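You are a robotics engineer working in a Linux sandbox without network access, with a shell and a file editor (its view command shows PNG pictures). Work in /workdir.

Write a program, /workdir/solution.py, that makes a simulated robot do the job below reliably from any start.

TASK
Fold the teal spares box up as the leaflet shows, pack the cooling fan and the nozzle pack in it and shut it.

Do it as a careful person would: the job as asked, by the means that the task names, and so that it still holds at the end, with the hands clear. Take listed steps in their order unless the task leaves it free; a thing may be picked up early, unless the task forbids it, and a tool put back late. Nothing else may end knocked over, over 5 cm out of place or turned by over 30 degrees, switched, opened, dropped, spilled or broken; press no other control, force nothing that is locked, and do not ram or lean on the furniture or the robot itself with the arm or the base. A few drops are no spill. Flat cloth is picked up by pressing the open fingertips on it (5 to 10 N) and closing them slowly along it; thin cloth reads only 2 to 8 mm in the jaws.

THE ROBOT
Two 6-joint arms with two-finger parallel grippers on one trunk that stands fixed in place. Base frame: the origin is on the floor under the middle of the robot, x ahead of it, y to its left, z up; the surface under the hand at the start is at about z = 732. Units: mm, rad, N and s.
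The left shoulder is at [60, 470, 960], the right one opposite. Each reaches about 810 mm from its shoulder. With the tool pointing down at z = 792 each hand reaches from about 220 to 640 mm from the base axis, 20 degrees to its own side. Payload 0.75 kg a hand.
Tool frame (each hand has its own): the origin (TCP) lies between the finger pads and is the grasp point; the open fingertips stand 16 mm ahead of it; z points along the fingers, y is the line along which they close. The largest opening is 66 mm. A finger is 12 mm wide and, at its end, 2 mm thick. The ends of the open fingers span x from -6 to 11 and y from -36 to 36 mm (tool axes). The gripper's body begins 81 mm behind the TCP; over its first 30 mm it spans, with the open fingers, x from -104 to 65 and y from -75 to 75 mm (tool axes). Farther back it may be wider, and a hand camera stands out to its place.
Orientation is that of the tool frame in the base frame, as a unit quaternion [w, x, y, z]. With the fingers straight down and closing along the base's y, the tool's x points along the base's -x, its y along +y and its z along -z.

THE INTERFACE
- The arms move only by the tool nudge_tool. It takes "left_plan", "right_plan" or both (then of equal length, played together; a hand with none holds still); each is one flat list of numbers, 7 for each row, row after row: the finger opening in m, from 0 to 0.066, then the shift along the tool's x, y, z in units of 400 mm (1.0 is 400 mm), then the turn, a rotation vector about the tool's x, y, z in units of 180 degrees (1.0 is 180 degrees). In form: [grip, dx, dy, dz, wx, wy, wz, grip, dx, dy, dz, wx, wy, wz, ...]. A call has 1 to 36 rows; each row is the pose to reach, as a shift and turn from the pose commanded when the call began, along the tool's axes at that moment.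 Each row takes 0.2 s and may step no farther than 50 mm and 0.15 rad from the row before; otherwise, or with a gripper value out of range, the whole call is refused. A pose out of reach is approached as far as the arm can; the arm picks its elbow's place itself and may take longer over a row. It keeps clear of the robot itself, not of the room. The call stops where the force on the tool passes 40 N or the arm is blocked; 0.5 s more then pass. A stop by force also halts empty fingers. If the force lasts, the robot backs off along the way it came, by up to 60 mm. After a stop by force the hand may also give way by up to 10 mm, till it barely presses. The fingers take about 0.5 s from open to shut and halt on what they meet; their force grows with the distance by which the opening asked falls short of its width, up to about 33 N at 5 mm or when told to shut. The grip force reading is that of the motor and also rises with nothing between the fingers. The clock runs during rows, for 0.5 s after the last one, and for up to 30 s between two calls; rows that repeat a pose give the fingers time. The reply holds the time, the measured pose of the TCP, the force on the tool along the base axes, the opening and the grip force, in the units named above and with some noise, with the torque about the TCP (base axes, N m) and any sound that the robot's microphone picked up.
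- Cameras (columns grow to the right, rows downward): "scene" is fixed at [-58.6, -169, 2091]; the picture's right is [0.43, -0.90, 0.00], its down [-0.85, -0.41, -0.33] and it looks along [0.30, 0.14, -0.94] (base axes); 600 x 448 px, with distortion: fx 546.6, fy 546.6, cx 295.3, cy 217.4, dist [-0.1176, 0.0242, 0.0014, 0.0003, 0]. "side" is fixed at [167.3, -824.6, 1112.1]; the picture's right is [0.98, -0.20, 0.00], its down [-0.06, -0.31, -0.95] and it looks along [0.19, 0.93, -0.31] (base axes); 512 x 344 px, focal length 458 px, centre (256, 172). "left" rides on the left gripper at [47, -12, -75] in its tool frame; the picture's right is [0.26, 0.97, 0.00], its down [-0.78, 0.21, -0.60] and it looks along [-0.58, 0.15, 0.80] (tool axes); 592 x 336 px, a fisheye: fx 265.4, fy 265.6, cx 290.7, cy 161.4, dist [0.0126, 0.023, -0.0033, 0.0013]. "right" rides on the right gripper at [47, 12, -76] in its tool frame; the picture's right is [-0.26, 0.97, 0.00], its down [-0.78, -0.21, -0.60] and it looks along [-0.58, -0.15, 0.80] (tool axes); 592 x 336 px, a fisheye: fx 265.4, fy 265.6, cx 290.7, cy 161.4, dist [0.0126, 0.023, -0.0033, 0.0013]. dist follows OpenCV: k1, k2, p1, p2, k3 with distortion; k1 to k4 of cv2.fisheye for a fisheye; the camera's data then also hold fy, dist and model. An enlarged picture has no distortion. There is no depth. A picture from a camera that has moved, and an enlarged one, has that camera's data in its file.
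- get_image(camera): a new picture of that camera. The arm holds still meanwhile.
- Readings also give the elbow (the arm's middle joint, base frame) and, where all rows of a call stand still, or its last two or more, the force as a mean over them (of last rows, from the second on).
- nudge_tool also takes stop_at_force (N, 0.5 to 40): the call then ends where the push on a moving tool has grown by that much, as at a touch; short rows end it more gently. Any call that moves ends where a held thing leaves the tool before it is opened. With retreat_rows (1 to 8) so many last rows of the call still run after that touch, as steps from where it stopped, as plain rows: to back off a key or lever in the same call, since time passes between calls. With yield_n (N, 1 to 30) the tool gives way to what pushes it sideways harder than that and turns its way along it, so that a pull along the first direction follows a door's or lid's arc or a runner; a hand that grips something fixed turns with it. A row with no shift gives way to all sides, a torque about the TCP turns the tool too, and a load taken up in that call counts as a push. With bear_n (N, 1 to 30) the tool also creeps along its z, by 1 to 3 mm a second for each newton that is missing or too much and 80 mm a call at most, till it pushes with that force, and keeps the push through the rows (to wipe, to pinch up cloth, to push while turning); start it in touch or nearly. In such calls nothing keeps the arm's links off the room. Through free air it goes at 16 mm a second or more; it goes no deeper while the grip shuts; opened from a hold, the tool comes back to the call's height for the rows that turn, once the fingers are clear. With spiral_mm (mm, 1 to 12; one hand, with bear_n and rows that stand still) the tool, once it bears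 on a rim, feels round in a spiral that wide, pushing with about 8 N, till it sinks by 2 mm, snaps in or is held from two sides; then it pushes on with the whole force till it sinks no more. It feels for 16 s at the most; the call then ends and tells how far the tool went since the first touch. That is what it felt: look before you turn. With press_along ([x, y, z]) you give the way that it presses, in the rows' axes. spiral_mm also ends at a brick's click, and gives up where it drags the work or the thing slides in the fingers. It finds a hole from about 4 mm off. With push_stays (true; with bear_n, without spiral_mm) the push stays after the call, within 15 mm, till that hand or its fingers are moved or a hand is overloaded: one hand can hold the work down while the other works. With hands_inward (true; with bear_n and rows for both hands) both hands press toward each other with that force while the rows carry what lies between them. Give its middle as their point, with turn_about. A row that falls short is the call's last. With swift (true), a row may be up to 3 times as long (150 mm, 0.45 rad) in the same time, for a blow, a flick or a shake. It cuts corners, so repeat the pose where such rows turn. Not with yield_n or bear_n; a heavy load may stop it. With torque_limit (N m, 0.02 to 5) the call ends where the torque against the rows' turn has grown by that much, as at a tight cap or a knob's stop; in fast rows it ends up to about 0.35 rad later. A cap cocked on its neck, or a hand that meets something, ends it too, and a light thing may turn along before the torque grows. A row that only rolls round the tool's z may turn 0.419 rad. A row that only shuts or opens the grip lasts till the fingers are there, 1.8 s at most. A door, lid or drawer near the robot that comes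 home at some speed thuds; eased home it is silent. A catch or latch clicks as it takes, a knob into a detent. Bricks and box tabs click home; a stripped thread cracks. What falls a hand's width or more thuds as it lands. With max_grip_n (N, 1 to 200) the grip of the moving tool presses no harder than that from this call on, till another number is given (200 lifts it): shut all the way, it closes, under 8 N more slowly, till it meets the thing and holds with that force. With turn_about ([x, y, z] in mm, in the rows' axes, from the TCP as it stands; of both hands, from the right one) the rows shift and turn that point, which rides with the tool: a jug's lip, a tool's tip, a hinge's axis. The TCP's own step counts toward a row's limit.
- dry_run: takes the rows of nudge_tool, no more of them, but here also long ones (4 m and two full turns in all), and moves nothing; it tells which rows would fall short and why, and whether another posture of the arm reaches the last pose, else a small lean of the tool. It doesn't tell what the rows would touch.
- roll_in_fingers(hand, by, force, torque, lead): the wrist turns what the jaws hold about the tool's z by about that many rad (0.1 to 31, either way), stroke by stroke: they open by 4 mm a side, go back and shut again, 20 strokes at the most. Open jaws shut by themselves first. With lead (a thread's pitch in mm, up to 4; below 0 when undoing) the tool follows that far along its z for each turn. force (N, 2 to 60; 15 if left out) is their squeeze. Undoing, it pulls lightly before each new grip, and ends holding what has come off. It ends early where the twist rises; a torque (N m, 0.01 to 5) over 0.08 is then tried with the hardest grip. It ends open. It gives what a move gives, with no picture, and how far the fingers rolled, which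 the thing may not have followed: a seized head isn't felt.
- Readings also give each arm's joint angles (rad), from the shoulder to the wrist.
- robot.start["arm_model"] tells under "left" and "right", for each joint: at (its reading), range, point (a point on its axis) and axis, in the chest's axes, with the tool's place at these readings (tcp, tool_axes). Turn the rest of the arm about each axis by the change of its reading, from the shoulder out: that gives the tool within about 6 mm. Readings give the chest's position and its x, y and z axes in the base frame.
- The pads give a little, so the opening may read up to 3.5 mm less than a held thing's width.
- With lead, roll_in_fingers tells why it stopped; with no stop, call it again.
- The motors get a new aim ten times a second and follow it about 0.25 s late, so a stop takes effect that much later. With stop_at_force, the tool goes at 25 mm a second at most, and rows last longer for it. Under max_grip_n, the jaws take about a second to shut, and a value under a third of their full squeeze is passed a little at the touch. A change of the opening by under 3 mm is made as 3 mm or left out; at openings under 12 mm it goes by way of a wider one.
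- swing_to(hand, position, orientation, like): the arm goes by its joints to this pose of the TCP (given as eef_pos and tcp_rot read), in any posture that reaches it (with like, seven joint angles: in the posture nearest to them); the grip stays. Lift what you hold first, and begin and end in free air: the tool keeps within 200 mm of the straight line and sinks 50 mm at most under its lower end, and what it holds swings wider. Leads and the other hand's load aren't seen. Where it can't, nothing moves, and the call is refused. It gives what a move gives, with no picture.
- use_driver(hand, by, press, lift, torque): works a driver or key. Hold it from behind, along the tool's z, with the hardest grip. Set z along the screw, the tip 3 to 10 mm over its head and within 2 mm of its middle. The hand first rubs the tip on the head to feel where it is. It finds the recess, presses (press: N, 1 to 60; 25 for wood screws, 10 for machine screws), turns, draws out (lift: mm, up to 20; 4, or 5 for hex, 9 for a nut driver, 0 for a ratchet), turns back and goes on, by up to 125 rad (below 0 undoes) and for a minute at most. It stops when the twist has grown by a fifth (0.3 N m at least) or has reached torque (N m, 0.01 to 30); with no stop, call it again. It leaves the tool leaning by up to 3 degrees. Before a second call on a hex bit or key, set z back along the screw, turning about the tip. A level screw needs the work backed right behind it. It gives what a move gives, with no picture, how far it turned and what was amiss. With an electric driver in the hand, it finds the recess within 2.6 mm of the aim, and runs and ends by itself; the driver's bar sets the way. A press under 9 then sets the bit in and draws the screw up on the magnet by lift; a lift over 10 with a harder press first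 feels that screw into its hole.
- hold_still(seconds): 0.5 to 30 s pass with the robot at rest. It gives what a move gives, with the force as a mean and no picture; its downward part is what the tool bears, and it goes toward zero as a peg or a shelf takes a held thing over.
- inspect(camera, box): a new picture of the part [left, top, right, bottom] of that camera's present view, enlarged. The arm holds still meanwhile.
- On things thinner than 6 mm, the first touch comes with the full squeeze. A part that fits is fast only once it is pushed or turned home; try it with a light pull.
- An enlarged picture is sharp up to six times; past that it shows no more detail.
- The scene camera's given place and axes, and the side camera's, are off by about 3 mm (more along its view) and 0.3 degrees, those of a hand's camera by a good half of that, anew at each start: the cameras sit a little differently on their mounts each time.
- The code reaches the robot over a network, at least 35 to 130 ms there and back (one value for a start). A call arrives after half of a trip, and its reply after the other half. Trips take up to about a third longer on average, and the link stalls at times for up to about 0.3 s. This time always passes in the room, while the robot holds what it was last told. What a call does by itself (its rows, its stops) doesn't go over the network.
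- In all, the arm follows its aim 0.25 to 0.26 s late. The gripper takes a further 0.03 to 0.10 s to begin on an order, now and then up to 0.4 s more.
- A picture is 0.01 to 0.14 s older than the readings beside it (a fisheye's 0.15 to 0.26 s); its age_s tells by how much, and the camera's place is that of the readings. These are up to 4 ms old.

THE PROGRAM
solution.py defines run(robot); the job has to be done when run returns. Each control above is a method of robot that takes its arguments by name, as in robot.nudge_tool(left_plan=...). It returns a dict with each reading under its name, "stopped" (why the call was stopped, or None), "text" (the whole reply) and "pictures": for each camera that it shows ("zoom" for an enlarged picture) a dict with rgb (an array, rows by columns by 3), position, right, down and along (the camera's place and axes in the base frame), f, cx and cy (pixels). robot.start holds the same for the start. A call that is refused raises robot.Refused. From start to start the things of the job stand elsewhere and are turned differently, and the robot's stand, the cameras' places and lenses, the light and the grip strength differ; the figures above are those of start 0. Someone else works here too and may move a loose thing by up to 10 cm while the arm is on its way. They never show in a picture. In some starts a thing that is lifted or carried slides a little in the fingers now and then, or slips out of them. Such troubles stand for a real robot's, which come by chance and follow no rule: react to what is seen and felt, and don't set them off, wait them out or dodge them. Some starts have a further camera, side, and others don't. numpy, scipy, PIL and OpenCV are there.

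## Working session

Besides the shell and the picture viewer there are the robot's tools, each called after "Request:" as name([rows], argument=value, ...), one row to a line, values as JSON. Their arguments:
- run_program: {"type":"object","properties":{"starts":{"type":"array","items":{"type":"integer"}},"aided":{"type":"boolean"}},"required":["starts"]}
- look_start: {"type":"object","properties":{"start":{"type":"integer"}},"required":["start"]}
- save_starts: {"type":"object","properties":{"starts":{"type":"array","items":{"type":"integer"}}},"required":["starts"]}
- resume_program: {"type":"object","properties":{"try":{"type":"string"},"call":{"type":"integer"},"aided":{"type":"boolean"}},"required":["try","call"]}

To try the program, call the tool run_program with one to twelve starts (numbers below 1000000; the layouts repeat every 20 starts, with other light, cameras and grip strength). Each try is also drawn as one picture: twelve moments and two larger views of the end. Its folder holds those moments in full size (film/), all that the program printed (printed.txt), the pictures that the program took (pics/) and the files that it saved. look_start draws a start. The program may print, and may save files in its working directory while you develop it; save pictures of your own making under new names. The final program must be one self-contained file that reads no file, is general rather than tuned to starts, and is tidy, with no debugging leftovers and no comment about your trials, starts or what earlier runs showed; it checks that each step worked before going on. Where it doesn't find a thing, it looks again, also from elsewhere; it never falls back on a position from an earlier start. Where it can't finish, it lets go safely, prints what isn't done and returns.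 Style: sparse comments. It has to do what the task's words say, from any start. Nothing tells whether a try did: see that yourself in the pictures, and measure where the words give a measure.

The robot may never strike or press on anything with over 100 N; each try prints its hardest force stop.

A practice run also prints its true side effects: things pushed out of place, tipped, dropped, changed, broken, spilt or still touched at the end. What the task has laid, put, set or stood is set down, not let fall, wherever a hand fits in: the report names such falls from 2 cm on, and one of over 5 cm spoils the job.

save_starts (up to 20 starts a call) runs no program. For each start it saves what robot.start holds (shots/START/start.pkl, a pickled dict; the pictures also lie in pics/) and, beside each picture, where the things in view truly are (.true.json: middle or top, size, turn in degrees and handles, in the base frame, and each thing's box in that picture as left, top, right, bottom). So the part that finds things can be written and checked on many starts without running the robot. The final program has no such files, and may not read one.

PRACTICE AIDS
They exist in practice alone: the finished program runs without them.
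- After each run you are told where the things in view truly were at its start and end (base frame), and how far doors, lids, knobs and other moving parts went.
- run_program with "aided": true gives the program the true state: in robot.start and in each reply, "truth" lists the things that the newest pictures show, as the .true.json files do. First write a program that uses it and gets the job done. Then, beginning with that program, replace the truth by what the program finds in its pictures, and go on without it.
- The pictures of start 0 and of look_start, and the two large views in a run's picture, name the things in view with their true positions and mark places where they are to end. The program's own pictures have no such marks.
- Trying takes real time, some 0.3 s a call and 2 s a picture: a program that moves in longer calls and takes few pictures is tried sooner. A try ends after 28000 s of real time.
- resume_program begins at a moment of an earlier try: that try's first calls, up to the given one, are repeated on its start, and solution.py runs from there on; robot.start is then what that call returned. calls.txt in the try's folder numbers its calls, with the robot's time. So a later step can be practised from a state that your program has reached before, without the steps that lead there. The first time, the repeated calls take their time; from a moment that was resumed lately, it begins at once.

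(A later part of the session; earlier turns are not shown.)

```bash
cd /workdir/fin && cat p2.py
```

```text
# The box

def both_halves(half):
    return half + [(-u, v) for u, v in reversed(half)]


def mirrored(outline, su, sv=1):
    return [(su * u, sv * v) for u, v in outline]


SIDE = [(86.5, -68.8), (139.4, -68.8), (139.4, 68.8), (86.5, 68.8)]
EAR = [(90, 68.3), (137.8, 68.3), (137.8, 108.3), (128.2, 128.1), (90, 128.1)]
WING = [(82, 131.2), (90.9, 133), (100.2, 138.6), (109.2, 149), (126.5, 180.3), (126.5, 233.3), (82, 250.5)]
ENDS = {1: 'near', -1: 'far'}
# Each panel's parent, the (u, v) that leads square onto its crease, and its outline in the flat blank.
PANELS = {
    'base': (None, None, both_halves([(86.5, -71.6), (86.5, 71.6)])),
    'front wall': ('base', (0, -71.6), both_halves([(88, -124.6), (86.5, -71.6)])),
    'wall top': ('front wall', (0, -124.6), both_halves([(84, -131.3), (84, -124.6)])),
    'inner wall': ('wall top', (0, -131.3), both_halves([(80.7, -182.7), (83.8, -131.3)])),
    'back wall': ('base', (0, 71.6), both_halves([(86.5, 71.6), (86.5, 124.6)])),
    'lid': ('back wall', (0, 124.6), both_halves([(82.6, 124.6), (82.6, 257.6)])),
    'flap': ('lid', (0, 257.6), both_halves([(77, 257.6), (65.3, 302)])),
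    **{f'{end} side': ('base', (su * 86.5, 0), mirrored(SIDE, su)) for su, end in ENDS.items()},
    **{f'{end} front ear': (f'{end} side', (0, -68.3), mirrored(EAR, su, -1)) for su, end in ENDS.items()},
    **{f'{end} back ear': (f'{end} side', (0, 68.3), mirrored(EAR, su)) for su, end in ENDS.items()},
    **{f'{end} wing': ('lid', (su * 82, 0), mirrored(WING, su)) for su, end in ENDS.items()}}
NAMES = list(PANELS)
HALF_CARD = 1.5


def panel_frames(angles):
    frames = {'base': Frame((0, 0, HALF_CARD), EYE)}
    for name, angle in zip(NAMES[1:], angles):
        parent, (u, v), _ = PANELS[name]
        frames[name] = frames[parent].about((u, v, 0), Rx(angle * np.sign(v)) if v else Ry(-angle * np.sign(u)))
    return frames


def family(name):
    return [name] + [member for child in NAMES if PANELS[child][0] == name for member in family(child)]


def card_model():
    """The panels as slabs (planes, and which of them are teal), and points along their edges."""
    planes, teal = np.tile([0, 0, 1, -HALF_CARD], (len(NAMES), 9, 1)), np.ones((len(NAMES), 9), bool)
    edges = []
    for i, name in enumerate(NAMES):
        outline = np.array([(u, v, 0) for u, v in PANELS[name][2]])
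        creases = [np.array([*crease, 0]) for other, (parent, crease, _) in PANELS.items()
                   if parent and name in (other, parent)]
        planes[i, 0, 2] = -1
        for k, (a, b) in enumerate(zip(outline, np.roll(outline, -1, 0))):
            along = unit(b - a)
            out = np.cross(along, Z) * np.sign(np.cross(along, Z) @ (a - outline.mean(0)))
            planes[i, k + 2] = [*out, -out @ a]
            teal[i, k + 2] = any(max(abs((end - c) @ unit(c)) for end in (a, b)) < 1 for c in creases)
            edges += [(i, *(a + along * s + Z * face), *along)
                      for s in np.arange(2.5, norm(b - a) - 2, 4.5) for face in (HALF_CARD, -HALF_CARD)]
    edges = np.array(edges)
    return planes, teal, edges[:, 0].astype(int), edges[:, 1:4], edges[:, 4:]


PLANES, PLANE_IS_TEAL, EDGE_PANEL, EDGE_POINT, EDGE_ALONG = card_model()


class Box:
    """A state of the box: x, y and heading in the job's own coordinates, then the creases' angles."""

    def __init__(self, state, mirror):
        self.state, self.mirror = np.array(state, float), mirror
        self.place = self.state[:3]
        self.frame = Frame((state[0], mirror * state[1], TABLE), np.diag([1, mirror, 1]) @ Rz(state[2]))
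        frames = panel_frames(self.state[3:]).values()
        self.origins = self.frame.at([frame.origin for frame in frames])
        self.axes = self.frame.axes @ np.array([frame.axes for frame in frames])

    def __getitem__(self, name):
        return self.state[2 + NAMES.index(name)]

    def moved(self, place):
        return Box([*place, *self.state[3:]], self.mirror)

    def bent(self, angles):
        return Box([*self.place, *(angles.get(name, self[name]) for name in NAMES[1:])], self.mirror)

    def outlines(self):
        return [Frame(origin, axes).at([(u, v, 0) for u, v in outline])
                for origin, axes, (_, _, outline) in zip(self.origins, self.axes, PANELS.values())]

    def edge_points(self, which=slice(None), ahead=0):
        panel, points = EDGE_PANEL[which], EDGE_POINT[which] + ahead * EDGE_ALONG[which]
        return self.origins[panel] + np.einsum('nij,nj->ni', self.axes[panel], points)

    def shows_teal(self, eye, targets):
        """Whether each ray from the eye meets a teal face first."""
        normals = np.einsum('pij,pkj->pki', self.axes, PLANES[..., :3])
        gaps = np.einsum('pki,pi->pk', normals, self.origins - eye) - PLANES[..., 3]
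        rates = (unit(targets - eye) @ normals.reshape(-1, 3).T).reshape(-1, *gaps.shape) + 1e-9
        depths = gaps / rates
        entries = np.where(rates < 0, depths, 0)
        entry = entries.max(2)
        entry[entry > np.where(rates > 0, depths, np.inf).min(2)] = np.inf
        rays, first = np.arange(len(targets)), entry.argmin(1)
        return np.isfinite(entry[rays, first]) & PLANE_IS_TEAL[first, entries[rays, first].argmax(1)]


# Seeing

def tealness(rgb):
    return (rgb[..., 1] - rgb[..., 0]) / (rgb.mean(-1) + 12)


class View:
    """A picture, moved by a correction of its camera's place, with what the arms hide blanked out."""

    def __init__(self, picture, correction, hidden=()):
        self.picture = picture
        self.eye = correction.at(picture['position'])
        self.axes = np.array([picture[axis] for axis in ('right', 'down', 'along')]) @ correction.axes.T
        self.rgb = cv2.GaussianBlur(picture['rgb'].astype(np.float32), (0, 0), 0.7)
        mask = np.zeros(self.rgb.shape[:2], np.uint8)
        for solid in hidden:
            if picture.get('model') == 'fisheye' or norm(unit(solid - self.eye) - self.axes[2]).min() < 0.8:
                cv2.fillConvexPoly(mask, cv2.convexHull(self.project(solid).clip(-9999, 9999).astype(np.int32)), 1)
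        self.rgb[cv2.dilate(mask, np.ones((7, 7), np.uint8)) > 0] = np.nan

    def correction(self, slip):
        """The camera's slip (a shift, then a turn about itself) as a motion of the whole frame."""
        return Frame(slip[:3], EYE).about(self.eye, rot(slip[3:]))

    def project(self, points, slip=None):
        if slip is not None:
            points = self.correction(slip).local(points)
        x, y, z = np.moveaxis((points - self.eye) @ self.axes.T, -1, 0)
        lens, k = self.picture, self.picture.get('dist')
        if lens.get('model') == 'fisheye':
            radius = np.hypot(x, y) + 1e-9
            angle = np.arctan2(radius, z)
            scale = angle * np.polyval([*k[3::-1], 1], angle**2) / radius
            a, b = x * scale, y * scale
        else:
            a, b = x / z, y / z
            if k is not None:
                r2 = np.minimum(a * a + b * b, 1.5)
                scale = np.polyval([k[4], k[1], k[0], 1], r2)
                a, b = (a * scale + 2 * k[2] * a * b + k[3] * (r2 + 2 * a * a),
                        b * scale + 2 * k[3] * a * b + k[2] * (r2 + 2 * b * b))
        return np.stack([lens['cx'] + lens['f'] * a, lens['cy'] + lens.get('fy', lens['f']) * b], -1)

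    def colours(self, pixels):
        pixels = pixels.astype(np.float32)
        return cv2.remap(self.rgb, pixels[..., 0], pixels[..., 1], cv2.INTER_LINEAR, borderValue=(np.nan,) * 3)

    def from_above(self, low, high, cell, height=0):
        """A map of a level plane: each cell's place and colour."""
        x, y = np.meshgrid(np.arange(low[0], high[0], cell), np.arange(low[1], high[1], cell))
        places = np.dstack([x, y, np.full(x.shape, TABLE + height)])
        return places[..., :2], self.colours(self.project(places))


def match_edges(view, box, reach, slip=None, which=None):
    """The teal borders that the box should show, and where within reach (pixels) the picture has them."""
    which = np.arange(len(EDGE_PANEL)) if which is None else which
    eye = view.eye if slip is None else view.eye + slip[:3]
    points = box.edge_points(which)
    along = box.edge_points(which, 1) - points
    across = np.cross(unit(points - eye), along)
    keep = (norm(across) > 0.35) & np.isfinite(view.colours(view.project(points, slip)[None])[0, :, 0])
    across = unit(across) * norm(points - eye)[:, None] / view.picture['f']
    teal = np.zeros((4, len(which)), bool)
    teal[:, keep] = [box.shows_teal(eye, (points + k * across)[keep]) for k in (-2, -0.3, 0.3, 2)]
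    keep &= (teal[0] == teal[1]) & (teal[1] != teal[2]) & (teal[2] == teal[3])
    if not keep.any():
        return which[keep], np.zeros((0, 2)), np.zeros((0, 2)), keep[keep]
    which, points, along = which[keep], points[keep], along[keep]
    pixels = view.project(points, slip)
    normals = unit(view.project(points + along, slip) - pixels)[:, ::-1] * (1, -1)
    outward = view.project(points + (across * np.where(teal[0], 1, -1)[:, None])[keep], slip) - pixels
    normals *= np.sign((normals * outward).sum(1))[:, None]
    steps = np.arange(-reach - 3, reach + 3.1, 0.5)
    rgb = view.colours(pixels[:, None] + normals[:, None] * steps[:, None])
    level = np.clip((tealness(rgb) - 0.08) / 0.3, 0, 1)
    drop = np.nan_to_num(level[:, 2:-10] - level[:, 10:-2])
    best = np.argmax(drop * (1 - 0.3 * np.abs(steps[6:-6]) / reach), 1)
    rows, near = np.arange(len(best))[:, None], best[:, None] + np.arange(12)
    slope = np.nan_to_num(np.diff(rgb[..., 0] - rgb[..., 1]))[rows, near].clip(1e-3) ** 2
    offsets = (slope * (steps[near] + 0.25)).sum(1) / slope.sum(1)
    return which, pixels + normals * offsets[:, None], normals, drop[rows[:, 0], best] > 0.55


def fit(view, box, prior, spread, reaches):
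    """Fit the box's state and the camera's slip to a picture, each as far as its spread lets it."""
    values, free, split = np.r_[box.state, np.zeros(6)], spread > 0, len(box.state)

    def errors(x, sample):
        values[free] = x
        pixels = view.project(Box(values[:split], box.mirror).edge_points(which[sample]), values[split:])
        return ((pixels - targets[sample]) * normals[sample]).sum(1)

    def cost(x, noise):
        e = errors(x, found) / noise
        return np.r_[np.sign(e) * np.sqrt(np.log1p(e * e)), (x - prior[free]) / spread[free]]

    for reach in reaches:
        which, targets, normals, found = match_edges(view, Box(values[:split], box.mirror), reach, values[split:])
        if found.sum() < 12:
            return box, np.zeros(6), 0.0
        best = least_squares(cost, values[free], args=(max(reach / 4, 1),), x_scale='jac', max_nfev=15).x
        close = np.abs(errors(best, found)) < 1.5
    return Box(values[:split], box.mirror), values[split:], close.sum() / (len(found) + 20)


def scan(view, box, name, low=0, high=112):
    """The box with one crease at the angle that agrees best with the picture."""
    which = np.flatnonzero(np.isin(EDGE_PANEL, [NAMES.index(member) for member in family(name)]))

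    def agreement(candidate):
        found = match_edges(view, candidate, 3, which=which)[3]
        return found.sum() - 0.45 * len(found)

    step = 1.2 if 'lid' in family(name) else 4
    return max((box.bent({name: angle}) for angle in np.arange(low, high, step)), key=agreement)


def search(view, box, span, turns, cell=4):
    """The place within span, and the turn, at which the box's outline covers the most teal."""
    half = 330 // cell
    reach = span + half * cell
    places, rgb = view.from_above(box.frame.origin - reach, box.frame.origin + reach + 1, cell)
    evidence = np.nan_to_num(np.clip((tealness(rgb) - 0.23) / 0.15, -1, 1))
    results = []
    for turn in turns:
        stamp = np.zeros((2 * half + 1,) * 2, np.uint8)
        for corners in box.moved(box.place + (0, 0, turn)).outlines():
            shadow = view.eye + (corners - view.eye) * (view.eye[2] - TABLE) / (view.eye[2] - corners[:, 2:])
            cv2.fillConvexPoly(stamp, (((shadow - box.frame.origin)[:, :2] / cell + half) * 16).astype(np.int32), 1,
                               shift=4)
        _, score, _, (i, j) = cv2.minMaxLoc(cv2.matchTemplate(evidence, stamp.astype(np.float32), cv2.TM_CCORR))
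        x, y = places[j + half, i + half]
        results.append((score, (x, box.mirror * y, box.place[2] + turn)))
    return box.moved(max(results)[1])


def stands_out(feature, size, cell):
    """For each cell of a map: by how much a rectangle there outdoes all four rims, and at which heading."""
    layers = np.dstack([np.nan_to_num(feature), np.isfinite(feature)]).astype(np.float32)
    half = int((np.hypot(*size[:2]) / 2 + 10) / cell)
    grid = np.dstack(np.meshgrid(*[np.arange(-half, half + 1) * cell] * 2))
    headings = np.arange(0, 90 if size[0] == size[1] else 180, 3 * cell)

    def mean(mask):
        total, share = cv2.split(cv2.filter2D(layers, -1, mask / mask.sum(), borderType=cv2.BORDER_CONSTANT))
        return np.where(share > 0.5, total / (share + 1e-6), np.nan)

    scores = []
    for heading in headings:
        local = grid @ Rz(heading)[:2, :2]
        beyond = np.abs(local) - np.array(size[:2]) / 2
        rims = [mean((np.abs(beyond[..., k] - 6) <= 4.5) & (beyond[..., 1 - k] < 0) & (local[..., k] * side > 0))
                for k in (0, 1) for side in (1, -1)]
        band = mean(np.abs(beyond.max(2) + 5) < 5)
        scores.append(np.nan_to_num(band - 0.8 * np.max(rims, 0) - 0.2 * np.median(rims, 0), nan=-1))
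    return np.max(scores, 0), headings[np.argmax(scores, 0)]


def blackness(rgb):
    return -np.log(rgb.max(-1) + 10) - 1.5 * np.clip(np.ptp(rgb, axis=-1) / (rgb.mean(-1) + 12), 0.1, 0.35)


def yellowness(rgb):
    return np.log((rgb[..., :2].min(-1) - 0.5 * rgb[..., 2]).clip(0) + 30)


class Thing:
    def __init__(self, name, size, feature, contrast):
        self.name, self.size, self.feature, self.contrast = name, size, feature, contrast
        self.place, self.heading = None, 0

    def find(self, view, low, high, cell, allowed=None):
        places, rgb = view.from_above(low, high, cell, self.size[2] / 2)
        score, headings = stands_out(self.feature(rgb), self.size, cell)
        if allowed is not None:
            score[~allowed(places)] = -1
        best = np.unravel_index(score.argmax(), score.shape)
        if score[best] > self.contrast:
            self.place, self.heading = np.array([*places[best], TABLE]), headings[best]
        return score[best] > self.contrast
```

```bash
cd /workdir/fin && cat p3.py
```

```text
def table_top(view, box):
    """A map's cells, and the even surface round the blank among them."""
    places, rgb = view.from_above((170, -620), (820, 680), 2.5)
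    shade = cv2.GaussianBlur(np.log(np.nan_to_num(rgb, nan=1e3) + 10), (0, 0), 1.2)
    even = (np.hypot(*np.gradient(shade, axis=(0, 1))).max(-1) < 0.022) & (tealness(rgb) < 0.15)
    labels = cv2.connectedComponents(even.astype(np.uint8), connectivity=4)[1]
    close = norm(places - box.frame.at((0, 60, 0))[:2]) < 290
    warm = rgb[..., 1] > np.maximum(0.8 * rgb[..., 0], rgb[..., 2])
    counts = np.bincount(labels[even & close & warm], minlength=2)
    return places, np.isin(labels, np.flatnonzero(counts > max(0.15 * counts.max(), 1)))


# The job

# Where the box lies best (x, y, heading) for folding its sides, its front and its lid.
FOR_SIDES, FOR_FRONT, FOR_LID = STOPS = np.array([(408, 22, 160), (412, 22, 169), (410, -5, 184)])
MIDDLE = np.array([400, 0, TABLE])
SURVEY = [((-30, -60, 130), 50, 75, 0), ((-20, -90, 100), 50, 80, 70), ((20, 40, 110), 55, 55, 40),
          ((10, -30, 80), 85, 55, -20), ((-40, -60, 100), 55, 80, -70), ((40, -60, 100), 25, 55, -40)]
CAMERA_SPREAD = np.array([3.5, 3.5, 5, 0.35, 0.35, 0.35])


def true_hand(arm, reading, offsets, mount):
    q, p, R = reading
    (p0, R0), (p1, R1) = arm.tool(q), arm.tool(q + offsets)
    return Frame(p + p1 - p0, R1 @ R0.T @ R).sub(mount[:3], rot(mount[3:]))


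class Shot:
    """A picture from a hand's camera with that arm's readings."""

    def __init__(self, rig, arm):
        self.picture = rig.call('get_image', camera=arm.name)['pictures'][arm.name]
        self.arm, self.reading, self.width = arm, (arm.read_q, arm.read_p, arm.read_R), arm.width

    def hand(self):
        return true_hand(self.arm, self.reading, self.arm.offsets, self.arm.mount)

    def view(self):
        hand, (_, p, R) = self.hand(), self.reading
        return View(self.picture, hand.sub(axes=R.T).sub(-p), [hand.at(f) for f in fingers(self.width)])


class Bench:
    """The arms, the cameras and what is known of the box and the things."""

    def __init__(self, robot):
        self.rig = Rig(robot)
        self.go, self.move, self.wait = self.rig.go, self.rig.move, self.rig.wait
        self.scene = robot.start['pictures']['scene']
        self.correction = Frame((0, 0, 0), EYE)
        self.box, self.loose, self.parked = None, set(), {}
        self.front_arm, self.lid_arm = self.rig.arms

    def clear(self, *arms):
        """Let go, back out and swing the hands over the robot's own plate, out of the camera's way."""
        for arm in arms or self.rig.arms:
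            if self.parked.get(arm) is arm.order:
                continue
            if arm.tip[2] < TABLE + 190:
                loose = arm.goal.but(grip=min(arm.width + 16, 66) if arm.goal.grip < arm.width - 1 else None)
                out = loose.but(-45 * loose.R[:, 2])
                up = out.but(Z * max(TABLE + 190 - out.p[2], 0))
                self.go(arm, *map(arm.in_reach, (loose, loose, out, up)), speed=130, max_grip_n=200)
            self.rig.swing(arm, Pose((70, -220 * arm.sign, 950), aim(88 * arm.sign, 85), arm.goal.grip))
            self.parked[arm] = arm.order

    def overview(self, points=None, margin=20):
        """A picture from the scene camera, enlarged on the points if any are given."""
        if points is None:
            picture = self.rig.call('get_image', camera='scene')['pictures']['scene']
        else:
            spread = (points[:, None] + block(*[(-margin, margin)] * 2, (0,))).reshape(-1, 3)
            pixels = View(self.scene, self.correction).project(spread)
            whole, low, high = np.array(self.scene['rgb'].shape[1::-1]), pixels.min(0), pixels.max(0)
            size = np.clip(((high - low) / whole).max(), 1 / 6, 1) * whole
            corner = np.clip((low + high - size) / 2, 0, whole - size)
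            picture = self.rig.call('inspect', camera='scene', box=[int(x) for x in (*corner, *corner + size)])
            picture = picture['pictures']['zoom']
        return View(picture, self.correction, [solid for arm in self.rig.arms for solid in arm.solids()])

    def refine(self, view, box, unknown):
        spread = np.r_[20, 20, 8, [4 * (name in self.loose) for name in NAMES[1:]], np.zeros(6)]
        if unknown:
            box = fit(view, box, np.r_[box.state, np.zeros(6)], spread, (18, 9, 4))[0]
            for name in unknown:
                box = scan(view, box, name)
        box, _, support = fit(view, box, np.r_[box.state, np.zeros(6)], spread, (6, 3) if unknown else (18, 9, 4))
        return support, box

    def look(self, *unknown):
        """Measure the box anew, the creases named at any angle; returns how far it has shifted."""
        before = self.box
        self.loose.update(unknown)
        view = self.overview(np.vstack(before.outlines()))
        support, box = self.refine(view, before, unknown)
        if support < 0.6:
            box = search(self.overview(), before, 150, range(-45, 46, 3))
            other = self.refine(self.overview(np.vstack(box.outlines())), box, unknown)
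            support, box = other if other[0] > support else self.refine(view, before, unknown)
        if support < 0.3:
            raise Failed('the box cannot be made out')
        self.box = box
        return norm(box.edge_points() - box.moved(before.place).edge_points()).max()

    def find_blank(self):
        """Find the flat blank, first with the arms parked and then with each turned aside."""
        for aside in (None, *self.rig.arms):
            self.clear()
            if aside:
                self.rig.swing(aside, Pose((330, -420 * aside.sign, 960), aim(0, 85), 66))
            flat = Box(np.r_[450, 50, np.zeros(len(NAMES))], 1)
            box = search(self.overview(), flat, 280, range(0, 360, 3))
            x, y, heading = box.place
            if abs(wrap(heading)) < 90:
                box = Box(np.r_[x, -y, wrap(-heading) + 180, box.state[3:]], -1)
            view = self.overview(np.vstack(box.outlines()))
            spread = np.r_[50, 50, 20, np.zeros(len(NAMES) - 1), CAMERA_SPREAD]
            self.box, slip, support = fit(view, box, np.r_[box.state, np.zeros(6)], spread, (14, 7, 3, 3))
            if support > 0.5:
                self.correction = view.correction(slip)
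                self.front_arm, self.lid_arm = self.rig.arms[::self.box.mirror]
                return
        raise GaveUp('the flat box was not found')

    def survey(self, arm):
        """Pictures of the blank from several poses of one hand, each with the blank's place at the time."""
        for _ in range(3):
            shots = []
            for offset, heading, pitch, roll in SURVEY:
                self.go(arm, Pose(MIDDLE + offset * np.array([1, arm.sign, 1]),
                                  aim(heading * arm.sign, pitch, roll * arm.sign), 66), speed=180, turn=40, hold=3)
                shots.append((Shot(self.rig, arm), self.box))
            self.clear()
            if self.look() < 2:
                return shots
        raise GaveUp('the box does not lie still')

    def calibrate(self):
        """Find the joints' offsets and the cameras' errors that make all pictures of the blank agree."""
        shots = [shot for arm in self.rig.arms for shot in self.survey(arm)]
        spread = np.r_[np.tile(np.repeat([3, 3, 2, 0.25], 3), 2), 5, 5, 0.3]
        values, seen = np.zeros(len(spread)), {}

        def drift(x):
            return Frame((x[24], x[25], 0), EYE).about(MIDDLE, Rz(x[26]))

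        def errors(x):
            parts, world = [x / spread], drift(x)
            for shot, hand in seen.items():
                own = x[:24].reshape(2, 2, 6)[self.rig.arms.index(shot.arm)]
                model = true_hand(shot.arm, shot.reading, *own)
                parts += [(model.origin - world.at(hand.origin)) / 0.8,
                          rotvec(model.axes @ (world.axes @ hand.axes).T) / 0.27]
            return np.concatenate(parts)

        for shot, box in shots * 2:
            view = shot.view()
            reaches = (10, 5, 3) if shot in seen else (40, 30, 20, 12, 6, 3)
            slack = np.r_[np.zeros(len(box.state)), 20, 20, 20, 5, 5, 5]
            _, slip, support = fit(view, box, np.r_[box.state, np.zeros(6)], slack, reaches)
            if support > 0.55:
                hand = shot.hand()
                seen[shot] = view.correction(slip).sub(hand.origin, hand.axes)
                values = least_squares(errors, values, x_scale=spread, loss='soft_l1', f_scale=2, max_nfev=8).x
                for arm, own in zip(self.rig.arms, values[:24].reshape(2, 2, 6)):
                    arm.offsets, arm.mount = own
        if min(sum(shot.arm is arm for shot in seen) for arm in self.rig.arms) < 3:
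            raise GaveUp('the hands could not be measured against the blank')
        for arm in self.rig.arms:
            arm.settle(66)
        self.correction = drift(values).sub(self.correction.origin, self.correction.axes)
        self.look()

    def press(self, arm, frame, headings, pitches, force, grip=60, above=70):
        """Hold the box down with two fingertips at the frame's origin."""
        def path(heading, pitch):
            touch = frame.pose((0, 0, 0.5), aim(heading, pitch), grip, point=HEEL)
            return [touch.but(Z * above), touch.but(Z * 12), touch, touch, touch.but(force=-Z * force)]
        hover, *down = path(*arm.choose(path, headings, pitches))
        self.go(arm, hover, speed=180, turn=45)
        if self.look() > 8:
            raise Failed('the box was moved')
        self.go(arm, *down, speed=60)
        self.look()

    def drag(self, goal):
        """Slide the box over the table under the fingertips of both hands."""
        walled = self.box['front wall'] > 45
        spots = {self.front_arm: ((-10, (100, 110, 90), (72, 80)) if walled
                                  else (-80, (125, 110, 140, 95), (60, 50, 42, 70, 80))),
                 self.lid_arm: (160 + 30 * walled, (-100, -85, -115, -70), (60, 50, 42, 70, 80))}
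        frames = [self.box.moved(place).frame for place in np.linspace(self.box.place, goal, 5)]
        paths = {}
        for arm, (v, headings, pitches) in spots.items():
            def path(heading, pitch):
                return [frame.pose((0, v, 3.5), aim(heading, pitch), 20, point=HEEL) for frame in frames]
            paths[arm] = path(*arm.choose(path, headings, pitches))
        self.move({arm: [path[0].but(Z * 80)] for arm, path in paths.items()}, speed=180, turn=45)
        if self.look() > 8:
            return
        self.move({arm: [path[0].but(Z * 12), path[0], path[0], path[0].but(force=-Z * 7)]
                   for arm, path in paths.items()}, speed=60)
        self.move({arm: [pose.but(force=3 * unit(path[-1].p - path[0].p) - Z * 7) for pose in path]
                   for arm, path in paths.items()}, speed=60, turn=20, hold=2)
        self.move({arm: [arm.goal.but(force=-Z * 5), arm.goal.but()] for arm in paths})

    def bring(self, goal, slack=9):
        """See that the box lies within slack (mm at its walls) of the goal."""
        for _ in range(6):
            way = goal - self.box.place
            if norm(way * (1, 1, 2.5)) < slack:
                return
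            self.drag(self.box.place + way * min(1, 55 / max(abs(way[2]), 1)))
            self.clear()
            self.look()
        if norm((goal - self.box.place) * (1, 1, 2.5)) > 2 * slack:
            raise Failed('the box could not be slid into place')
```

```bash
cd /workdir/fin && cat p4.py
```

```text
def lid_frame(frame, slope):
    """The frame of the lid, at its crease, with the back wall raised by slope."""
    return frame.sub((0, 71.6, HALF_CARD), Rx(slope)).sub((0, 53, 0))


def on_flap(lid, fold, grip=0, out=16, pull=0):
    """A grip on the flap from beyond its free edge."""
    return lid.sub((0, 133, 0), Rx(fold)).pose((0, out, 0), Rx(90), grip, (0, pull, 0))


class Folder(Bench):
    def expect(self, angles):
        self.box = self.box.bent(angles)

    def fold_side(self, su, attempt):
        """Lift the side's edge by friction, get a finger under it and bend it far past upright."""
        holder, worker = (self.lid_arm, self.front_arm)[::su]
        self.bring(FOR_SIDES - 6 * attempt * X)
        half_turn = Rz(90 + 90 * su)
        self.press(holder, self.box.frame.sub(axes=half_turn).sub((20, -20, 3)), (100, 90, 110, 120), (52, 47, 58), 15)

        def finger(p, ramp, force=(0, 0, 0)):
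            return self.box.frame.sub(axes=half_turn).sub((-86.5, 10, HALF_CARD)).pose(
                p, Ry(ramp) @ aim(-90, pitch), 66, force, (8.5, -33, 16))

        def lift(angle):
            inward, up = Ry(angle)[:, 0], Ry(angle)[:, 2]
            return finger(-53 * inward, angle / 2 - 8, (9 + attempt) * inward + up * np.interp(angle, (0, 5, 20), (-2, 0.5, 2)))

        def arc(angle, push=3):
            inward, up = Ry(angle)[:, 0], Ry(angle)[:, 2]
            depth = (Ry(70)[:, 0] if angle < 70 else inward) * min(9, 3 + angle / 4)
            return finger(-53 * inward - HALF_CARD * up + depth + Y * np.interp(angle, (40, 120), (0, 25)), -15,
                          push * min(angle / 60, 1) * up + np.interp(angle, (20, 50), (5, 0)) * inward)

        def outline(choice):
            nonlocal pitch
            pitch = choice
            return [finger((-60, 0, 50), -8), finger((-60, 0, 0), -15), arc(60), arc(141), arc(70).but(Z * 50)]

        pitch, = worker.choose(outline, (62, 55, 70, 48, 78))
        self.go(worker, finger((-60, 0, 50), -8), speed=180, turn=45)
        for _ in range(1 + min(attempt, 1)):
            self.go(worker, finger((-60, 0, 0), -8), finger((-60, 0, 0), -8, -3 * Z), speed=60)
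            self.go(worker, lift(0), speed=20)
            self.go(worker, *map(lift, np.linspace(0, 32, 7)), speed=50, hold=0)
            self.go(worker, finger((-62, 0, 28), -8), speed=80)
            self.look()
        self.go(worker, finger((-60, 0, 20), -15), finger((-60, 0, 0), -15), finger((-60, 0, 0), -15, -2 * Z), speed=60)
        self.go(worker, arc(6), speed=25)
        self.go(worker, *map(arc, np.linspace(6, 141, 14)), speed=45)
        self.wait(8)
        self.go(worker, *(arc(angle, 0) for angle in np.linspace(141, 68, 6)), speed=70)

    def fold_ear(self, su, sv, attempt):
        """Sweep an ear inward with one finger, then pinch it against its side so that it stays in."""
        holder, worker = (self.front_arm, self.lid_arm)[::sv]
        self.bring(FOR_FRONT, 12)
        self.press(holder, self.box.frame.sub(axes=Rz(90 + 90 * sv)).sub((0, 106, 3)), (-90, -80, -100),
                   (60, 52, 68, 76), 14, above=80)
        corner = self.box.frame.sub(axes=np.diag([-su, -sv, 1])).sub((-86.5, -68.3, 0))

        def path(pitch, steep, lean):
            def outer(u, v, z=9, grip=66):
                return corner.pose((u, v, z), Ry(-7) @ aim(90, pitch), grip, point=(7, grip / 2, 16))

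            def inner(u, v, heading, grip, z=11):
                return corner.pose((u, v, z), Ry(lean) @ aim(heading, steep), grip, point=(2.5, -grip / 2, 16))
            gap = 18 - min(attempt, 2)
            return [outer(-22, -42, 75), outer(-22, -42, 25), outer(-8, -43), outer(4, -44), outer(20, -40),
                    outer(33, -28, 9, 52), outer(41, -10, 10, 46), outer(42, 2, 11, 46), outer(38, -30, 11, 46),
                    outer(34, -56, 12, 46), inner(24, -54, 88, 56), inner(27, -36, 88, 56), inner(37, -18, 88, 58),
                    inner(41, 0, 85, 58), inner(41, 8, 84, 50), inner(39, 20, 84, 42), inner(31, 31, 85, 34),
                    inner(gap - HALF_CARD, 38, 86, gap), inner(30, 31, 85, 34), inner(40, 16, 85, 46),
                    inner(42, -10, 85, 58), inner(42, -12, 85, 62, 80)]

        poses = path(*worker.choose(path, (62, 56, 68, 50, 75, 82), (66, 60, 72, 54, 80), (0, 4, 8)))
        self.go(worker, poses[0], speed=180, turn=45)
        self.go(worker, *poses[1:11], speed=70)
        self.go(worker, *poses[11:15], speed=60)
        self.go(worker, *poses[15:18], speed=40)
        self.wait(7)
        self.go(worker, *poses[18:], speed=60)

    def grab_far_side(self, frame, grip=0, z=24, push=0):
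        return frame.sub((-86.5, 18, HALF_CARD), Ry(2)).pose((0, 0, z), aim(-90, 62), grip, (0, 0, -push))

    def hold_far_side(self):
        self.go(self.lid_arm, self.grab_far_side(self.box.frame, 40, 90), speed=180, turn=45)
        if self.look() > 8:
            raise Failed('the box was moved')
        self.go(self.lid_arm, self.grab_far_side(self.box.frame, 40), speed=80)
        self.go(self.lid_arm, self.grab_far_side(self.box.frame), hold=4)
        if not 0.8 < self.lid_arm.width < 7:
            raise Failed('the far side is not in the grip')
        self.expect({'far side': 91})

    def raise_front(self, attempt):
        """Tip the box back, slip the fingers under the front wall, and raise and curl it."""
        holder, worker = self.lid_arm, self.front_arm
        self.bring(FOR_FRONT, 12)
        self.hold_far_side()
        box = self.box.frame
        crease = box.sub((-10, -71.6, HALF_CARD), Rz(90))

        def tips(x, z, force=(0, 0, 0), pitch=42):
            return crease.pose((x, 0, z), aim(0, pitch), 24, force)

        def arc(angle):
            c, s = cs(angle)
            radius = np.interp(angle, (30, 75), (90, 100))
            return tips(-radius * c, radius * s, min(angle / 20, 1.5) * np.array([s, 0, c]))

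        self.go(worker, tips(-135, 70), speed=180, turn=45)
        self.move({holder: [self.grab_far_side(box.about((0, 71.6, 4), Rx(-11 - 2 * attempt)))],
                   worker: [tips(-135, 15)]}, speed=50, turn=15)
        self.go(worker, tips(-97, 15), speed=60)
        self.go(holder, self.grab_far_side(box), self.grab_far_side(box, push=8), speed=40, turn=15)
        self.go(worker, *map(arc, np.linspace(10, 86, 10)), speed=60)
        self.go(worker, *(tips(x, z, (1, 0, -2), pitch) for x, z, pitch in
                          ((8, 96, 42), (18, 87, 42), (26, 73, 44), (27, 58, 48), (24, 45, 52))), speed=35)
        self.wait(6)
        self.go(worker, tips(20, 70, pitch=46), tips(-5, 95), tips(-50, 110), speed=60)
        self.expect({'front wall': 49, 'wall top': 47})

    def press_tabs_home(self, arm):
        """Press on the inner edge of the wall's top, which is found by feel, till both tabs click."""
        v = -65.5
        for _ in range(5):
            self.look()
            axes = self.box.frame.axes
            touch = self.box.frame.pose((-55, v, 57), aim(-95, 53), 0, point=HEEL)
            aside = touch.but(axes @ (0, 45, 40))
            self.go(arm, aside, touch.but(Z * 20), touch.but(Z * 10), turn=40, hold=2)
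            arm.trim()
            self.go(arm, touch, speed=25, hold=0)
            for force in (7, 14, 20, 26):
                self.go(arm, touch.but(force=axes @ (0, -0.15, -1) * force), hold=4)
                slid_off = arm.miss[2] < -9
                if slid_off or self.rig.clicks >= 2:
                    break
            self.go(arm, touch.but(axes @ (0, 20 * slid_off, 5)), aside)
            if self.rig.clicks >= 2:
                return
            v += -2.2 if slid_off else 1.5

    def lock_front(self, attempt):
        """Draw the inner wall over, pinch it to the front wall, and press it down till its tabs click."""
        holder, worker = self.lid_arm, self.front_arm
        self.bring(FOR_FRONT, 16)
        self.hold_far_side()
        self.go(holder, self.grab_far_side(self.box.frame, push=8))
        self.look()
        face = self.box.frame.sub((8, -71.6 - HALF_CARD, HALF_CARD), Rz(90))

        def astride(x, z, ramp, grip):
            return face.pose((x, 0, z), Ry(ramp) @ aim(90, 62 - ramp / 3), grip, point=(5, grip / 2, 16))

        narrow = [(-99, 91, -25, 44), (-89, 57, -25, 44), (-34, 57, -25, 44), (-18, 55, -22, 44), (-11, 47, -20, 44)]
        wide = [(-68, 91, -35, 66), (-56, 36, -35, 66), (0, 36, -35, 66)]
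        approach = [astride(*pose) for pose in (wide if self.box['inner wall'] > 25 else narrow)]
        clamp = face.pose((0, -20, 22), aim(90, 54), 17, point=(5, 5, 16))
        self.go(worker, *approach[:2], speed=150, turn=45)
        self.go(worker, *approach[2:], speed=50)
        self.go(worker, astride(0, 38, -16, 42), astride(0, 24, -10, 42), speed=40)
        self.go(worker, astride(0, 14, -4, 35), astride(0, 6, 0, 30), astride(0, 5, 0, 24), speed=18, hold=3)
        self.go(worker, astride(0, 8, 0, 12).but(grip=24), speed=15, hold=2)
        self.go(worker, worker.goal.but(grip=3), hold=5)
        self.go(worker, worker.goal.but(grip=17), hold=3)
        self.go(worker, clamp, speed=30)
        self.go(worker, clamp.but(grip=0), hold=5, max_grip_n=10)
        self.expect({'front wall': 90, 'wall top': 72, 'inner wall': 108, 'near side': 88, 'far side': 88,
                     'near front ear': 90, 'far front ear': 90})
        self.go(holder, holder.goal.but(), holder.goal.but(grip=30), holder.goal.but(Z * 70, 30))
        if 6 < worker.width < 13:
            self.press_tabs_home(holder)
        self.clear(holder)
        self.go(worker, clamp.but(grip=24), hold=3, max_grip_n=200)
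        self.go(worker, astride(0, 24, -10, 42), *(astride(*pose) for pose in wide[::-1]), speed=70)
        if self.rig.clicks < 2:
            self.expect({'wall top': 46, 'inner wall': 60})
            raise Failed('the tabs did not click')
        self.expect({'wall top': 90, 'inner wall': 90, 'near side': 90, 'far side': 90})
        self.look()
        top = self.box.frame.pose((0, -66, 57), aim(90, 90), 50)
        self.go(worker, top.but(Z * 30), turn=45)
        self.go(worker, top, top.but(force=-Z * 26), speed=40, hold=12)
        self.go(worker, top, top.but(Z * 30))

    def raise_back(self, attempt):
        """Tip the box by its front wall, take the flap, and pull the lid and the back wall upright."""
        holder, worker = self.front_arm, self.lid_arm
        if self.box['back wall'] < 10:
            self.bring(FOR_LID)
        box, rest = self.box.frame, self.box['back wall']

        def clasp(tilt, grip=0, z=14, push=0):
            frame = box.about((0, -73, 1), Rx(tilt)).sub((8, -68.3, 0), Rz(90))
            return frame.pose((0, 0, z), aim(90, 62), grip, (0, 0, -push))

        def lid(tilt, slope):
            return lid_frame(box.about((0, -73, 1), Rx(tilt)), slope)

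        def arc(slope, pull=0):
            return on_flap(lid(0, slope), np.interp(slope, (45, 97), (0, -10)), pull=pull)

        tilt = max(22 - 0.7 * rest, 0)
        self.move({holder: [clasp(0, 40, 90)], worker: [on_flap(lid(tilt, rest - 2), 8, 66, 90).but(Z * 60)]},
                  speed=180, turn=45)
        if self.look() > 8:
            raise Failed('the box was moved')
        self.move({holder: [clasp(0, 40)], worker: [on_flap(lid(tilt, rest - 2), 8, 66, 90)]}, speed=80)
        self.go(holder, clasp(0), hold=4)
        if not 5 < holder.width < 14:
            raise Failed('the front wall is not in the grip')
        self.go(holder, clasp(tilt), turn=15)
        self.go(worker, on_flap(lid(tilt, rest - 2), 8, 66), speed=80)
        self.go(worker, worker.goal.but(grip=0), hold=4)
        if worker.width < 0.8:
            self.go(worker, on_flap(lid(tilt, rest - 2), 8, 66, 90))
            self.go(holder, clasp(0), turn=15)
            raise Failed('the flap is not in the grip')
        shares, slope = np.linspace(0, 1, 5), max(38, rest)
        self.move({holder: [clasp(tilt * (1 - t)) for t in shares] + [clasp(0, push=10)],
                   worker: [on_flap(lid(tilt * (1 - t), rest + (slope - rest) * t), 8 - 8 * t, pull=1) for t in shares]},
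                  speed=60, turn=15)
        self.go(worker, *(arc(angle, 2) for angle in np.linspace(slope, 97, 9)), speed=90)
        self.wait(7)
        self.go(worker, *map(arc, np.linspace(97, 44, 6)), speed=110)
        self.go(worker, worker.goal.but(grip=50), on_flap(lid(0, 44), 0, 56, 90))
        self.expect({'back wall': 42})
        self.loose.add('lid')

    def hold_floor(self):
        self.press(self.front_arm, self.box.frame.sub((0, -10, 3)), (90, 100, 80, 110), (68, 64, 76), 20, above=90)

    def slope(self):
        """The back wall's angle at which a straight lid would have its end where the real one has."""
        return self.box['back wall'] + 0.7 * self.box['lid']

    def take_card(self, arm):
        self.go(arm, arm.goal.but(grip=0), hold=4)
        if not 0.8 < arm.width < 7:
            raise Failed('the card is not in the grip')

    def fold_wing(self, su, attempt):
        """Turn a wing up in the grip, then push it over and pinch it to the lid so that it stays upright."""
        worker = self.lid_arm
        self.hold_floor()
        c, s = cs(9)
        R = np.array([[su * c, 0, -s], [-su * s, 0, -c], [0, su, 0]])
        gap, start = 21 - 2 * attempt, self.box[f'{ENDS[su]} wing']

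        def crease(lift=0):
            return lid_frame(self.box.frame, self.slope() + lift).sub(axes=np.diag([su, 1, 1])).sub((82, 0, 0))

        def grip(fold, opening=0, along=90, lift=0):
            return crease(lift).pose(Ry(-fold) @ (27, along, 0), Ry(-fold) @ R, opening)

        def upper(u, height, opening, roll, along=90):
            return crease().pose((u, along, height), Ry(roll) @ R, opening, point=(2.5, su * opening / 2, 16))

        self.go(worker, on_flap(lid_frame(self.box.frame, self.slope()), 0, 56, 90), speed=180, turn=45)
        if start < 35:
            self.go(worker, grip(start, 56, 150), speed=120)
            self.go(worker, grip(start, 56), speed=80)
            self.take_card(worker)
            self.go(worker, *(grip(fold, lift=min(fold / 15, 3)) for fold in np.linspace(start, 102, 5)), turn=35)
            self.wait(3)
            self.go(worker, grip(78, lift=2), grip(55), grip(55, 30), grip(55, 30, 142), turn=35)
        self.go(worker, upper(54, 30, 44, 8, 142), upper(54, 30, 44, 8), turn=45)
        self.go(worker, upper(15, 33, 46, 8), upper(-6, 33, 42, 6), upper(-22, 33, 37, 3), upper(-32, 32, 34, 0), speed=40)
        self.go(worker, upper(-38, gap - HALF_CARD, gap, 0), speed=20, hold=3)
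        self.wait(7)
        self.go(worker, upper(-36, 52, 58, 0), upper(-36, 52, 58, 0, 150), speed=60)

    def fold_flap(self, attempt):
        worker = self.lid_arm
        self.hold_floor()
        start = self.box['flap']

        def grip(fold, opening=0, out=24):
            return on_flap(lid_frame(self.box.frame, self.slope() - 8 * min((fold - start) / 60, 1)), fold, opening, out)

        self.go(worker, grip(start, 56, 90), speed=180, turn=45)
        self.go(worker, grip(start, 56), speed=100)
        self.take_card(worker)
        self.go(worker, *map(grip, np.linspace(start, 98, 5)), turn=35)
        self.wait(7)
        self.go(worker, grip(80), grip(60), grip(60, 30), grip(60, 30, 80), turn=35)

    def shut(self, attempt):
        """One hand swings the lid over from behind; the other holds the box and then tucks the flap in."""
        holder, worker = self.front_arm, self.lid_arm
        self.press(holder, self.box.frame.sub((0, -68, 56)), (90,), (45,), 16, grip=50, above=60)

        def upper(x, z, pitch, grip=56, push=0):
            crease = self.box.frame.sub((0, 71.6, HALF_CARD), Rz(-90))
            return crease.pose((x, 0, z), aim(0, pitch, 90), grip, (push, 0, 0), (2.5, grip / 2 + HALF_CARD, 16))

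        def behind(slope, along, gap):
            c, s = cs(slope)
            return upper(-along * c - gap * s, along * s - gap * c, 42)

        def over(slope, pitch, grip=56, push=0):
            c, s = cs(slope)
            return upper(52 * c - HALF_CARD * s, 53 + 52 * s + HALF_CARD * c, pitch, grip, push)

        def tuck(slope, fold, gap=0, push=0):
            pitch = np.interp(fold - slope, (20, 80), (50, 38))
            flap = self.box.frame.sub((0, 71.6, 54.5), Rx(180 - slope)).sub((0, 133, 0), Rx(fold))
            gap += HALF_CARD + 5.5 * abs(cs(fold - slope + pitch)[0])
            return Pose(flap.at((0, 23, -gap)), self.box.frame.axes @ aim(90, pitch), 50, flap.axes[:, 2] * push)

        def shift(v, z):
            return self.box.frame.axes @ (0, v, z)

        self.go(worker, upper(-240, 170, 60), upper(-225, 70, 42), speed=150, turn=45)
        self.go(worker, *(behind(slope, 174, 2 + 12 * max(np.tan(np.radians(64 - slope)), 0))
                          for slope in np.linspace(min(24, self.slope() - 8), 66, 6)), speed=80)
        self.go(worker, behind(76, 145, 2), behind(84, 120, 2), behind(91, 103, 1), speed=70)
        self.go(worker, over(78, 45), over(70, 45, 58), over(52, 47, 58), over(37, 50, 58), speed=35)
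        self.go(holder, holder.goal.but(), holder.goal.but(shift(-45, 30)), tuck(37, 56).but(shift(-55, 15)))
        self.expect({'back wall': 90, 'lid': 48})
        self.look()
        self.go(holder, tuck(37, 56, 14))
        stages = ((36, 60, 0), (32, 76, 3), (27, 93, 5), (22, 105, 6), (16, 106, 6))
        self.move({holder: [tuck(slope, fold, 0, push) for slope, fold, push in stages],
                   worker: [over(slope, np.interp(slope, (16, 37), (68, 50)), 56, push) for slope, _, push in stages]},
                  speed=22, hold=2)
        self.go(worker, over(13, 70), speed=30)
        self.go(holder, holder.goal.but(shift(-30, 25)), speed=40)
        self.go(worker, over(3, 80).but(force=-Z * 3), speed=30)
        self.expect({'back wall': 88, 'lid': 90, 'flap': 88, 'near back ear': 90, 'far back ear': 90})
        self.press(holder, self.box.frame.sub((0, -62, 56)), (90,), (45,), 14, grip=50, above=30)
        self.wait(7)


class Job(Folder):
    def __init__(self, robot):
        super().__init__(robot)
        self.things = [Thing('cooling fan', (40, 40, 20), blackness, 0.3),
                       Thing('nozzle pack', (56, 38, 18), yellowness, 0.1)]
        self.table = None

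    def on_table(self, places):
        return np.all(places @ self.table[:, :2].T + self.table[:, 2] < 20, -1)

    def locate(self, thing):
        """Find a thing from the scene camera or else from the hands, held over the table."""
        self.clear()
        bounds = (190, -620), (820, 680), 3, self.on_table
        if thing.find(self.overview(), *bounds):
            return
        for arm, x, y in product(self.rig.arms, (280, 480), (330,)):
            self.rig.swing(arm, Pose((x, -y * arm.sign, 1000), aim(0, 90), 66))
            self.go(arm, arm.goal.but(grip=66), hold=3)
            found = thing.find(Shot(self.rig, arm).view(), *bounds)
            self.clear()
            if found:
                return
        raise Failed(f'the {thing.name} was not found')

    def carry(self, thing, target, headings, pitches, height):
        """Take a thing where it lies and set it down at the target, passing over things up to height."""
        arm = self.arm_for(thing)

        def grasp(place, heading, pitch, grip, up=0):
            return Pose(place + Z * (10 + up), aim(heading, pitch), grip, point=(2.5, 0, 10))

        def path(quarters, pitch, heading):
            taken = thing.heading + 90 * quarters
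            return [grasp(thing.place, taken, pitch, 66, 95), grasp(thing.place, taken, pitch, 66),
                    grasp(thing.place, taken, pitch, 0, height), grasp(target, heading, pitch, 0, height),
                    grasp(target, heading, pitch, 0)]

        def merit(choice):
            awkward = abs(wrap(thing.heading + 90 * choice[0] - 30 * arm.sign)) / 60
            return arm.ease(path(*choice)) - awkward - thing.size[1 - choice[0] % 2] / 4 + choice[1] / 20

        choice = max(product(range(4), pitches, headings), key=merit)
        self.go(arm, path(*choice)[0], speed=180, turn=45, hold=3)
        before = thing.heading
        if not thing.find(Shot(self.rig, arm).view(), thing.place - 75, thing.place + 75, 1.5):
            raise Failed(f'the {thing.name} was moved')
        period = 90 if thing.size[0] == thing.size[1] else 180
        thing.heading = before + (thing.heading - before + period / 2) % period - period / 2
        hover, take, lifted, above, put = path(*choice)
        width = thing.size[1 - choice[0] % 2]

        def check_grip():
            if abs(arm.width - width) > 6:
                raise Failed(f'the {thing.name} is not in the grip')

        self.go(arm, take.but(Z * 40), take, speed=80, hold=2)
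        self.go(arm, take.but(grip=0), hold=4)
        check_grip()
        self.go(arm, lifted, speed=120)
        check_grip()
        self.go(arm, above, put.but(Z * 25), speed=140, turn=45)
        check_grip()
        self.go(arm, put, put.but(force=-Z * 3), speed=35, hold=2)
        check_grip()
        self.go(arm, put.but(grip=min(width + 9, 66)), hold=3)
        self.go(arm, arm.goal.but(Z * 80))
        thing.place = target

    def arm_for(self, thing):
        return min(self.rig.arms, key=lambda arm: norm(thing.place - arm.shoulder))

    def clearance(self, places):
        """The distance from all that the blank is going to sweep."""
        stops = np.linspace([self.box.place, *STOPS[:-1]], STOPS, 6).reshape(-1, 3)
        swept = np.vstack([self.box.moved(place).edge_points()[::2, :2] for place in stops])
        return cKDTree(swept).query(places[..., :2])[0]

    def set_aside(self, thing):
        """Move a thing to the nearest free spot on the table that the blank will not cover."""
        self.clear()
        places, free = table_top(self.overview(), self.box)
        free |= norm(places - thing.place[:2]) < 45
        room = cv2.distanceTransform(free.astype(np.uint8), cv2.DIST_L2, 5) * 2.5
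        outreach = norm(places - self.arm_for(thing).shoulder[:2])
        merit = (np.minimum.reduce([room - 42, self.clearance(places) - 62, 585 - outreach, places[..., 0] - 290]).clip(None, 8)
                 - norm(places - thing.place[:2]) / 50)
        spot = places[np.unravel_index(merit.argmax(), merit.shape)]
        self.carry(thing, np.array([*spot, TABLE]), (0,), (85, 75, 65, 55), 25)

    def make_room(self, thing, attempt):
        self.locate(thing)
        if self.clearance(thing.place) < 48:
            self.set_aside(thing)
            self.locate(thing)
            if self.clearance(thing.place) < 40:
                raise Failed(f'the {thing.name} is still in the way')

    def pack(self, thing, attempt):
        self.locate(thing)
        spot = (38, 15, 3) if self.arm_for(thing) is self.lid_arm else (-22, -8, 3)
        self.carry(thing, self.box.frame.at(spot), (0,), (85, 76, 68), 175 if spot[0] > 0 else 75)
        self.clear()
        found = thing.find(self.overview(thing.place[None], 100), thing.place - 90, thing.place + 90, 1.5)
        if not found or np.any(np.abs(self.box.frame.local(thing.place)[:2]) > (62, 46)):
            raise Failed(f'the {thing.name} is not seen in the box')

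    def steps(self):
        """Each step's name, what does it, and the range that each crease must then be in."""
        steps = [(f'make room for the blank beside the {thing.name}', partial(self.make_room, thing), {})
                 for thing in self.things]
        steps += [(f'fold up the {ENDS[su]} side', partial(self.fold_side, su), {f'{ENDS[su]} side': (72, 100)})
                  for su in (-1, 1)]
        steps += [(f'fold in the {ENDS[su]} {end} ear', partial(self.fold_ear, su, sv),
                   {f'{ENDS[su]} {end} ear': (82, 112)}) for sv, end in ((-1, 'front'), (1, 'back')) for su in (-1, 1)]
        steps += [('raise the front wall', self.raise_front, {'front wall': (30, 95)}),
                  ('lock the inner wall', self.lock_front, {'front wall': (83, 97)}),
                  ('raise the back wall', self.raise_back, {'back wall': (28, 70)})]
        steps += [(f'fold the {ENDS[su]} wing', partial(self.fold_wing, su), {f'{ENDS[su]} wing': (86, 112)})
                  for su in (1, -1)]
        steps += [('fold the flap', self.fold_flap, {'back wall': (15, 70), 'flap': (42, 85)})]
        steps += [(f'pack the {thing.name}', partial(self.pack, thing), {}) for thing in self.things]
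        return steps + [('shut the lid', self.shut, {'back wall': (83, 97), 'lid': (83, 100)})]

    def carry_out(self, name, action, ranges):
        for attempt in range(4):
            try:
                action(attempt)
                trouble = None
            except Failed as failure:
                trouble = failure
            try:
                self.clear()
                self.look(*ranges)
            except Failed as failure:
                trouble = failure
            trouble = trouble or next((f'the {crease} is at {self.box[crease]:.0f} degrees'
                                       for crease, (low, high) in ranges.items()
                                       if not low <= self.box[crease] <= high), None)
            if not trouble:
                return
            print(f'Could not {name}: {trouble}.')
        raise GaveUp(f'could not {name}')

    def prepare(self):
        self.find_blank()
        self.calibrate()
        places, top = table_top(self.overview(), self.box)
        self.table = ConvexHull(np.r_[places[top], self.box.edge_points()[:, :2]]).equations

    def do(self):
        left = self.steps()
        try:
            self.prepare()
            while left:
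                self.carry_out(*left[0])
                left.pop(0)
            print('The box is folded, packed and shut.')
        except (Failed, GaveUp) as trouble:
            print(f'Stopped: {trouble}. Not done: {", ".join(name for name, _, _ in left)}.')
            for arm in self.rig.arms:
                with suppress(Failed):
                    self.clear(arm)


def run(robot):
    Job(robot).do()
```

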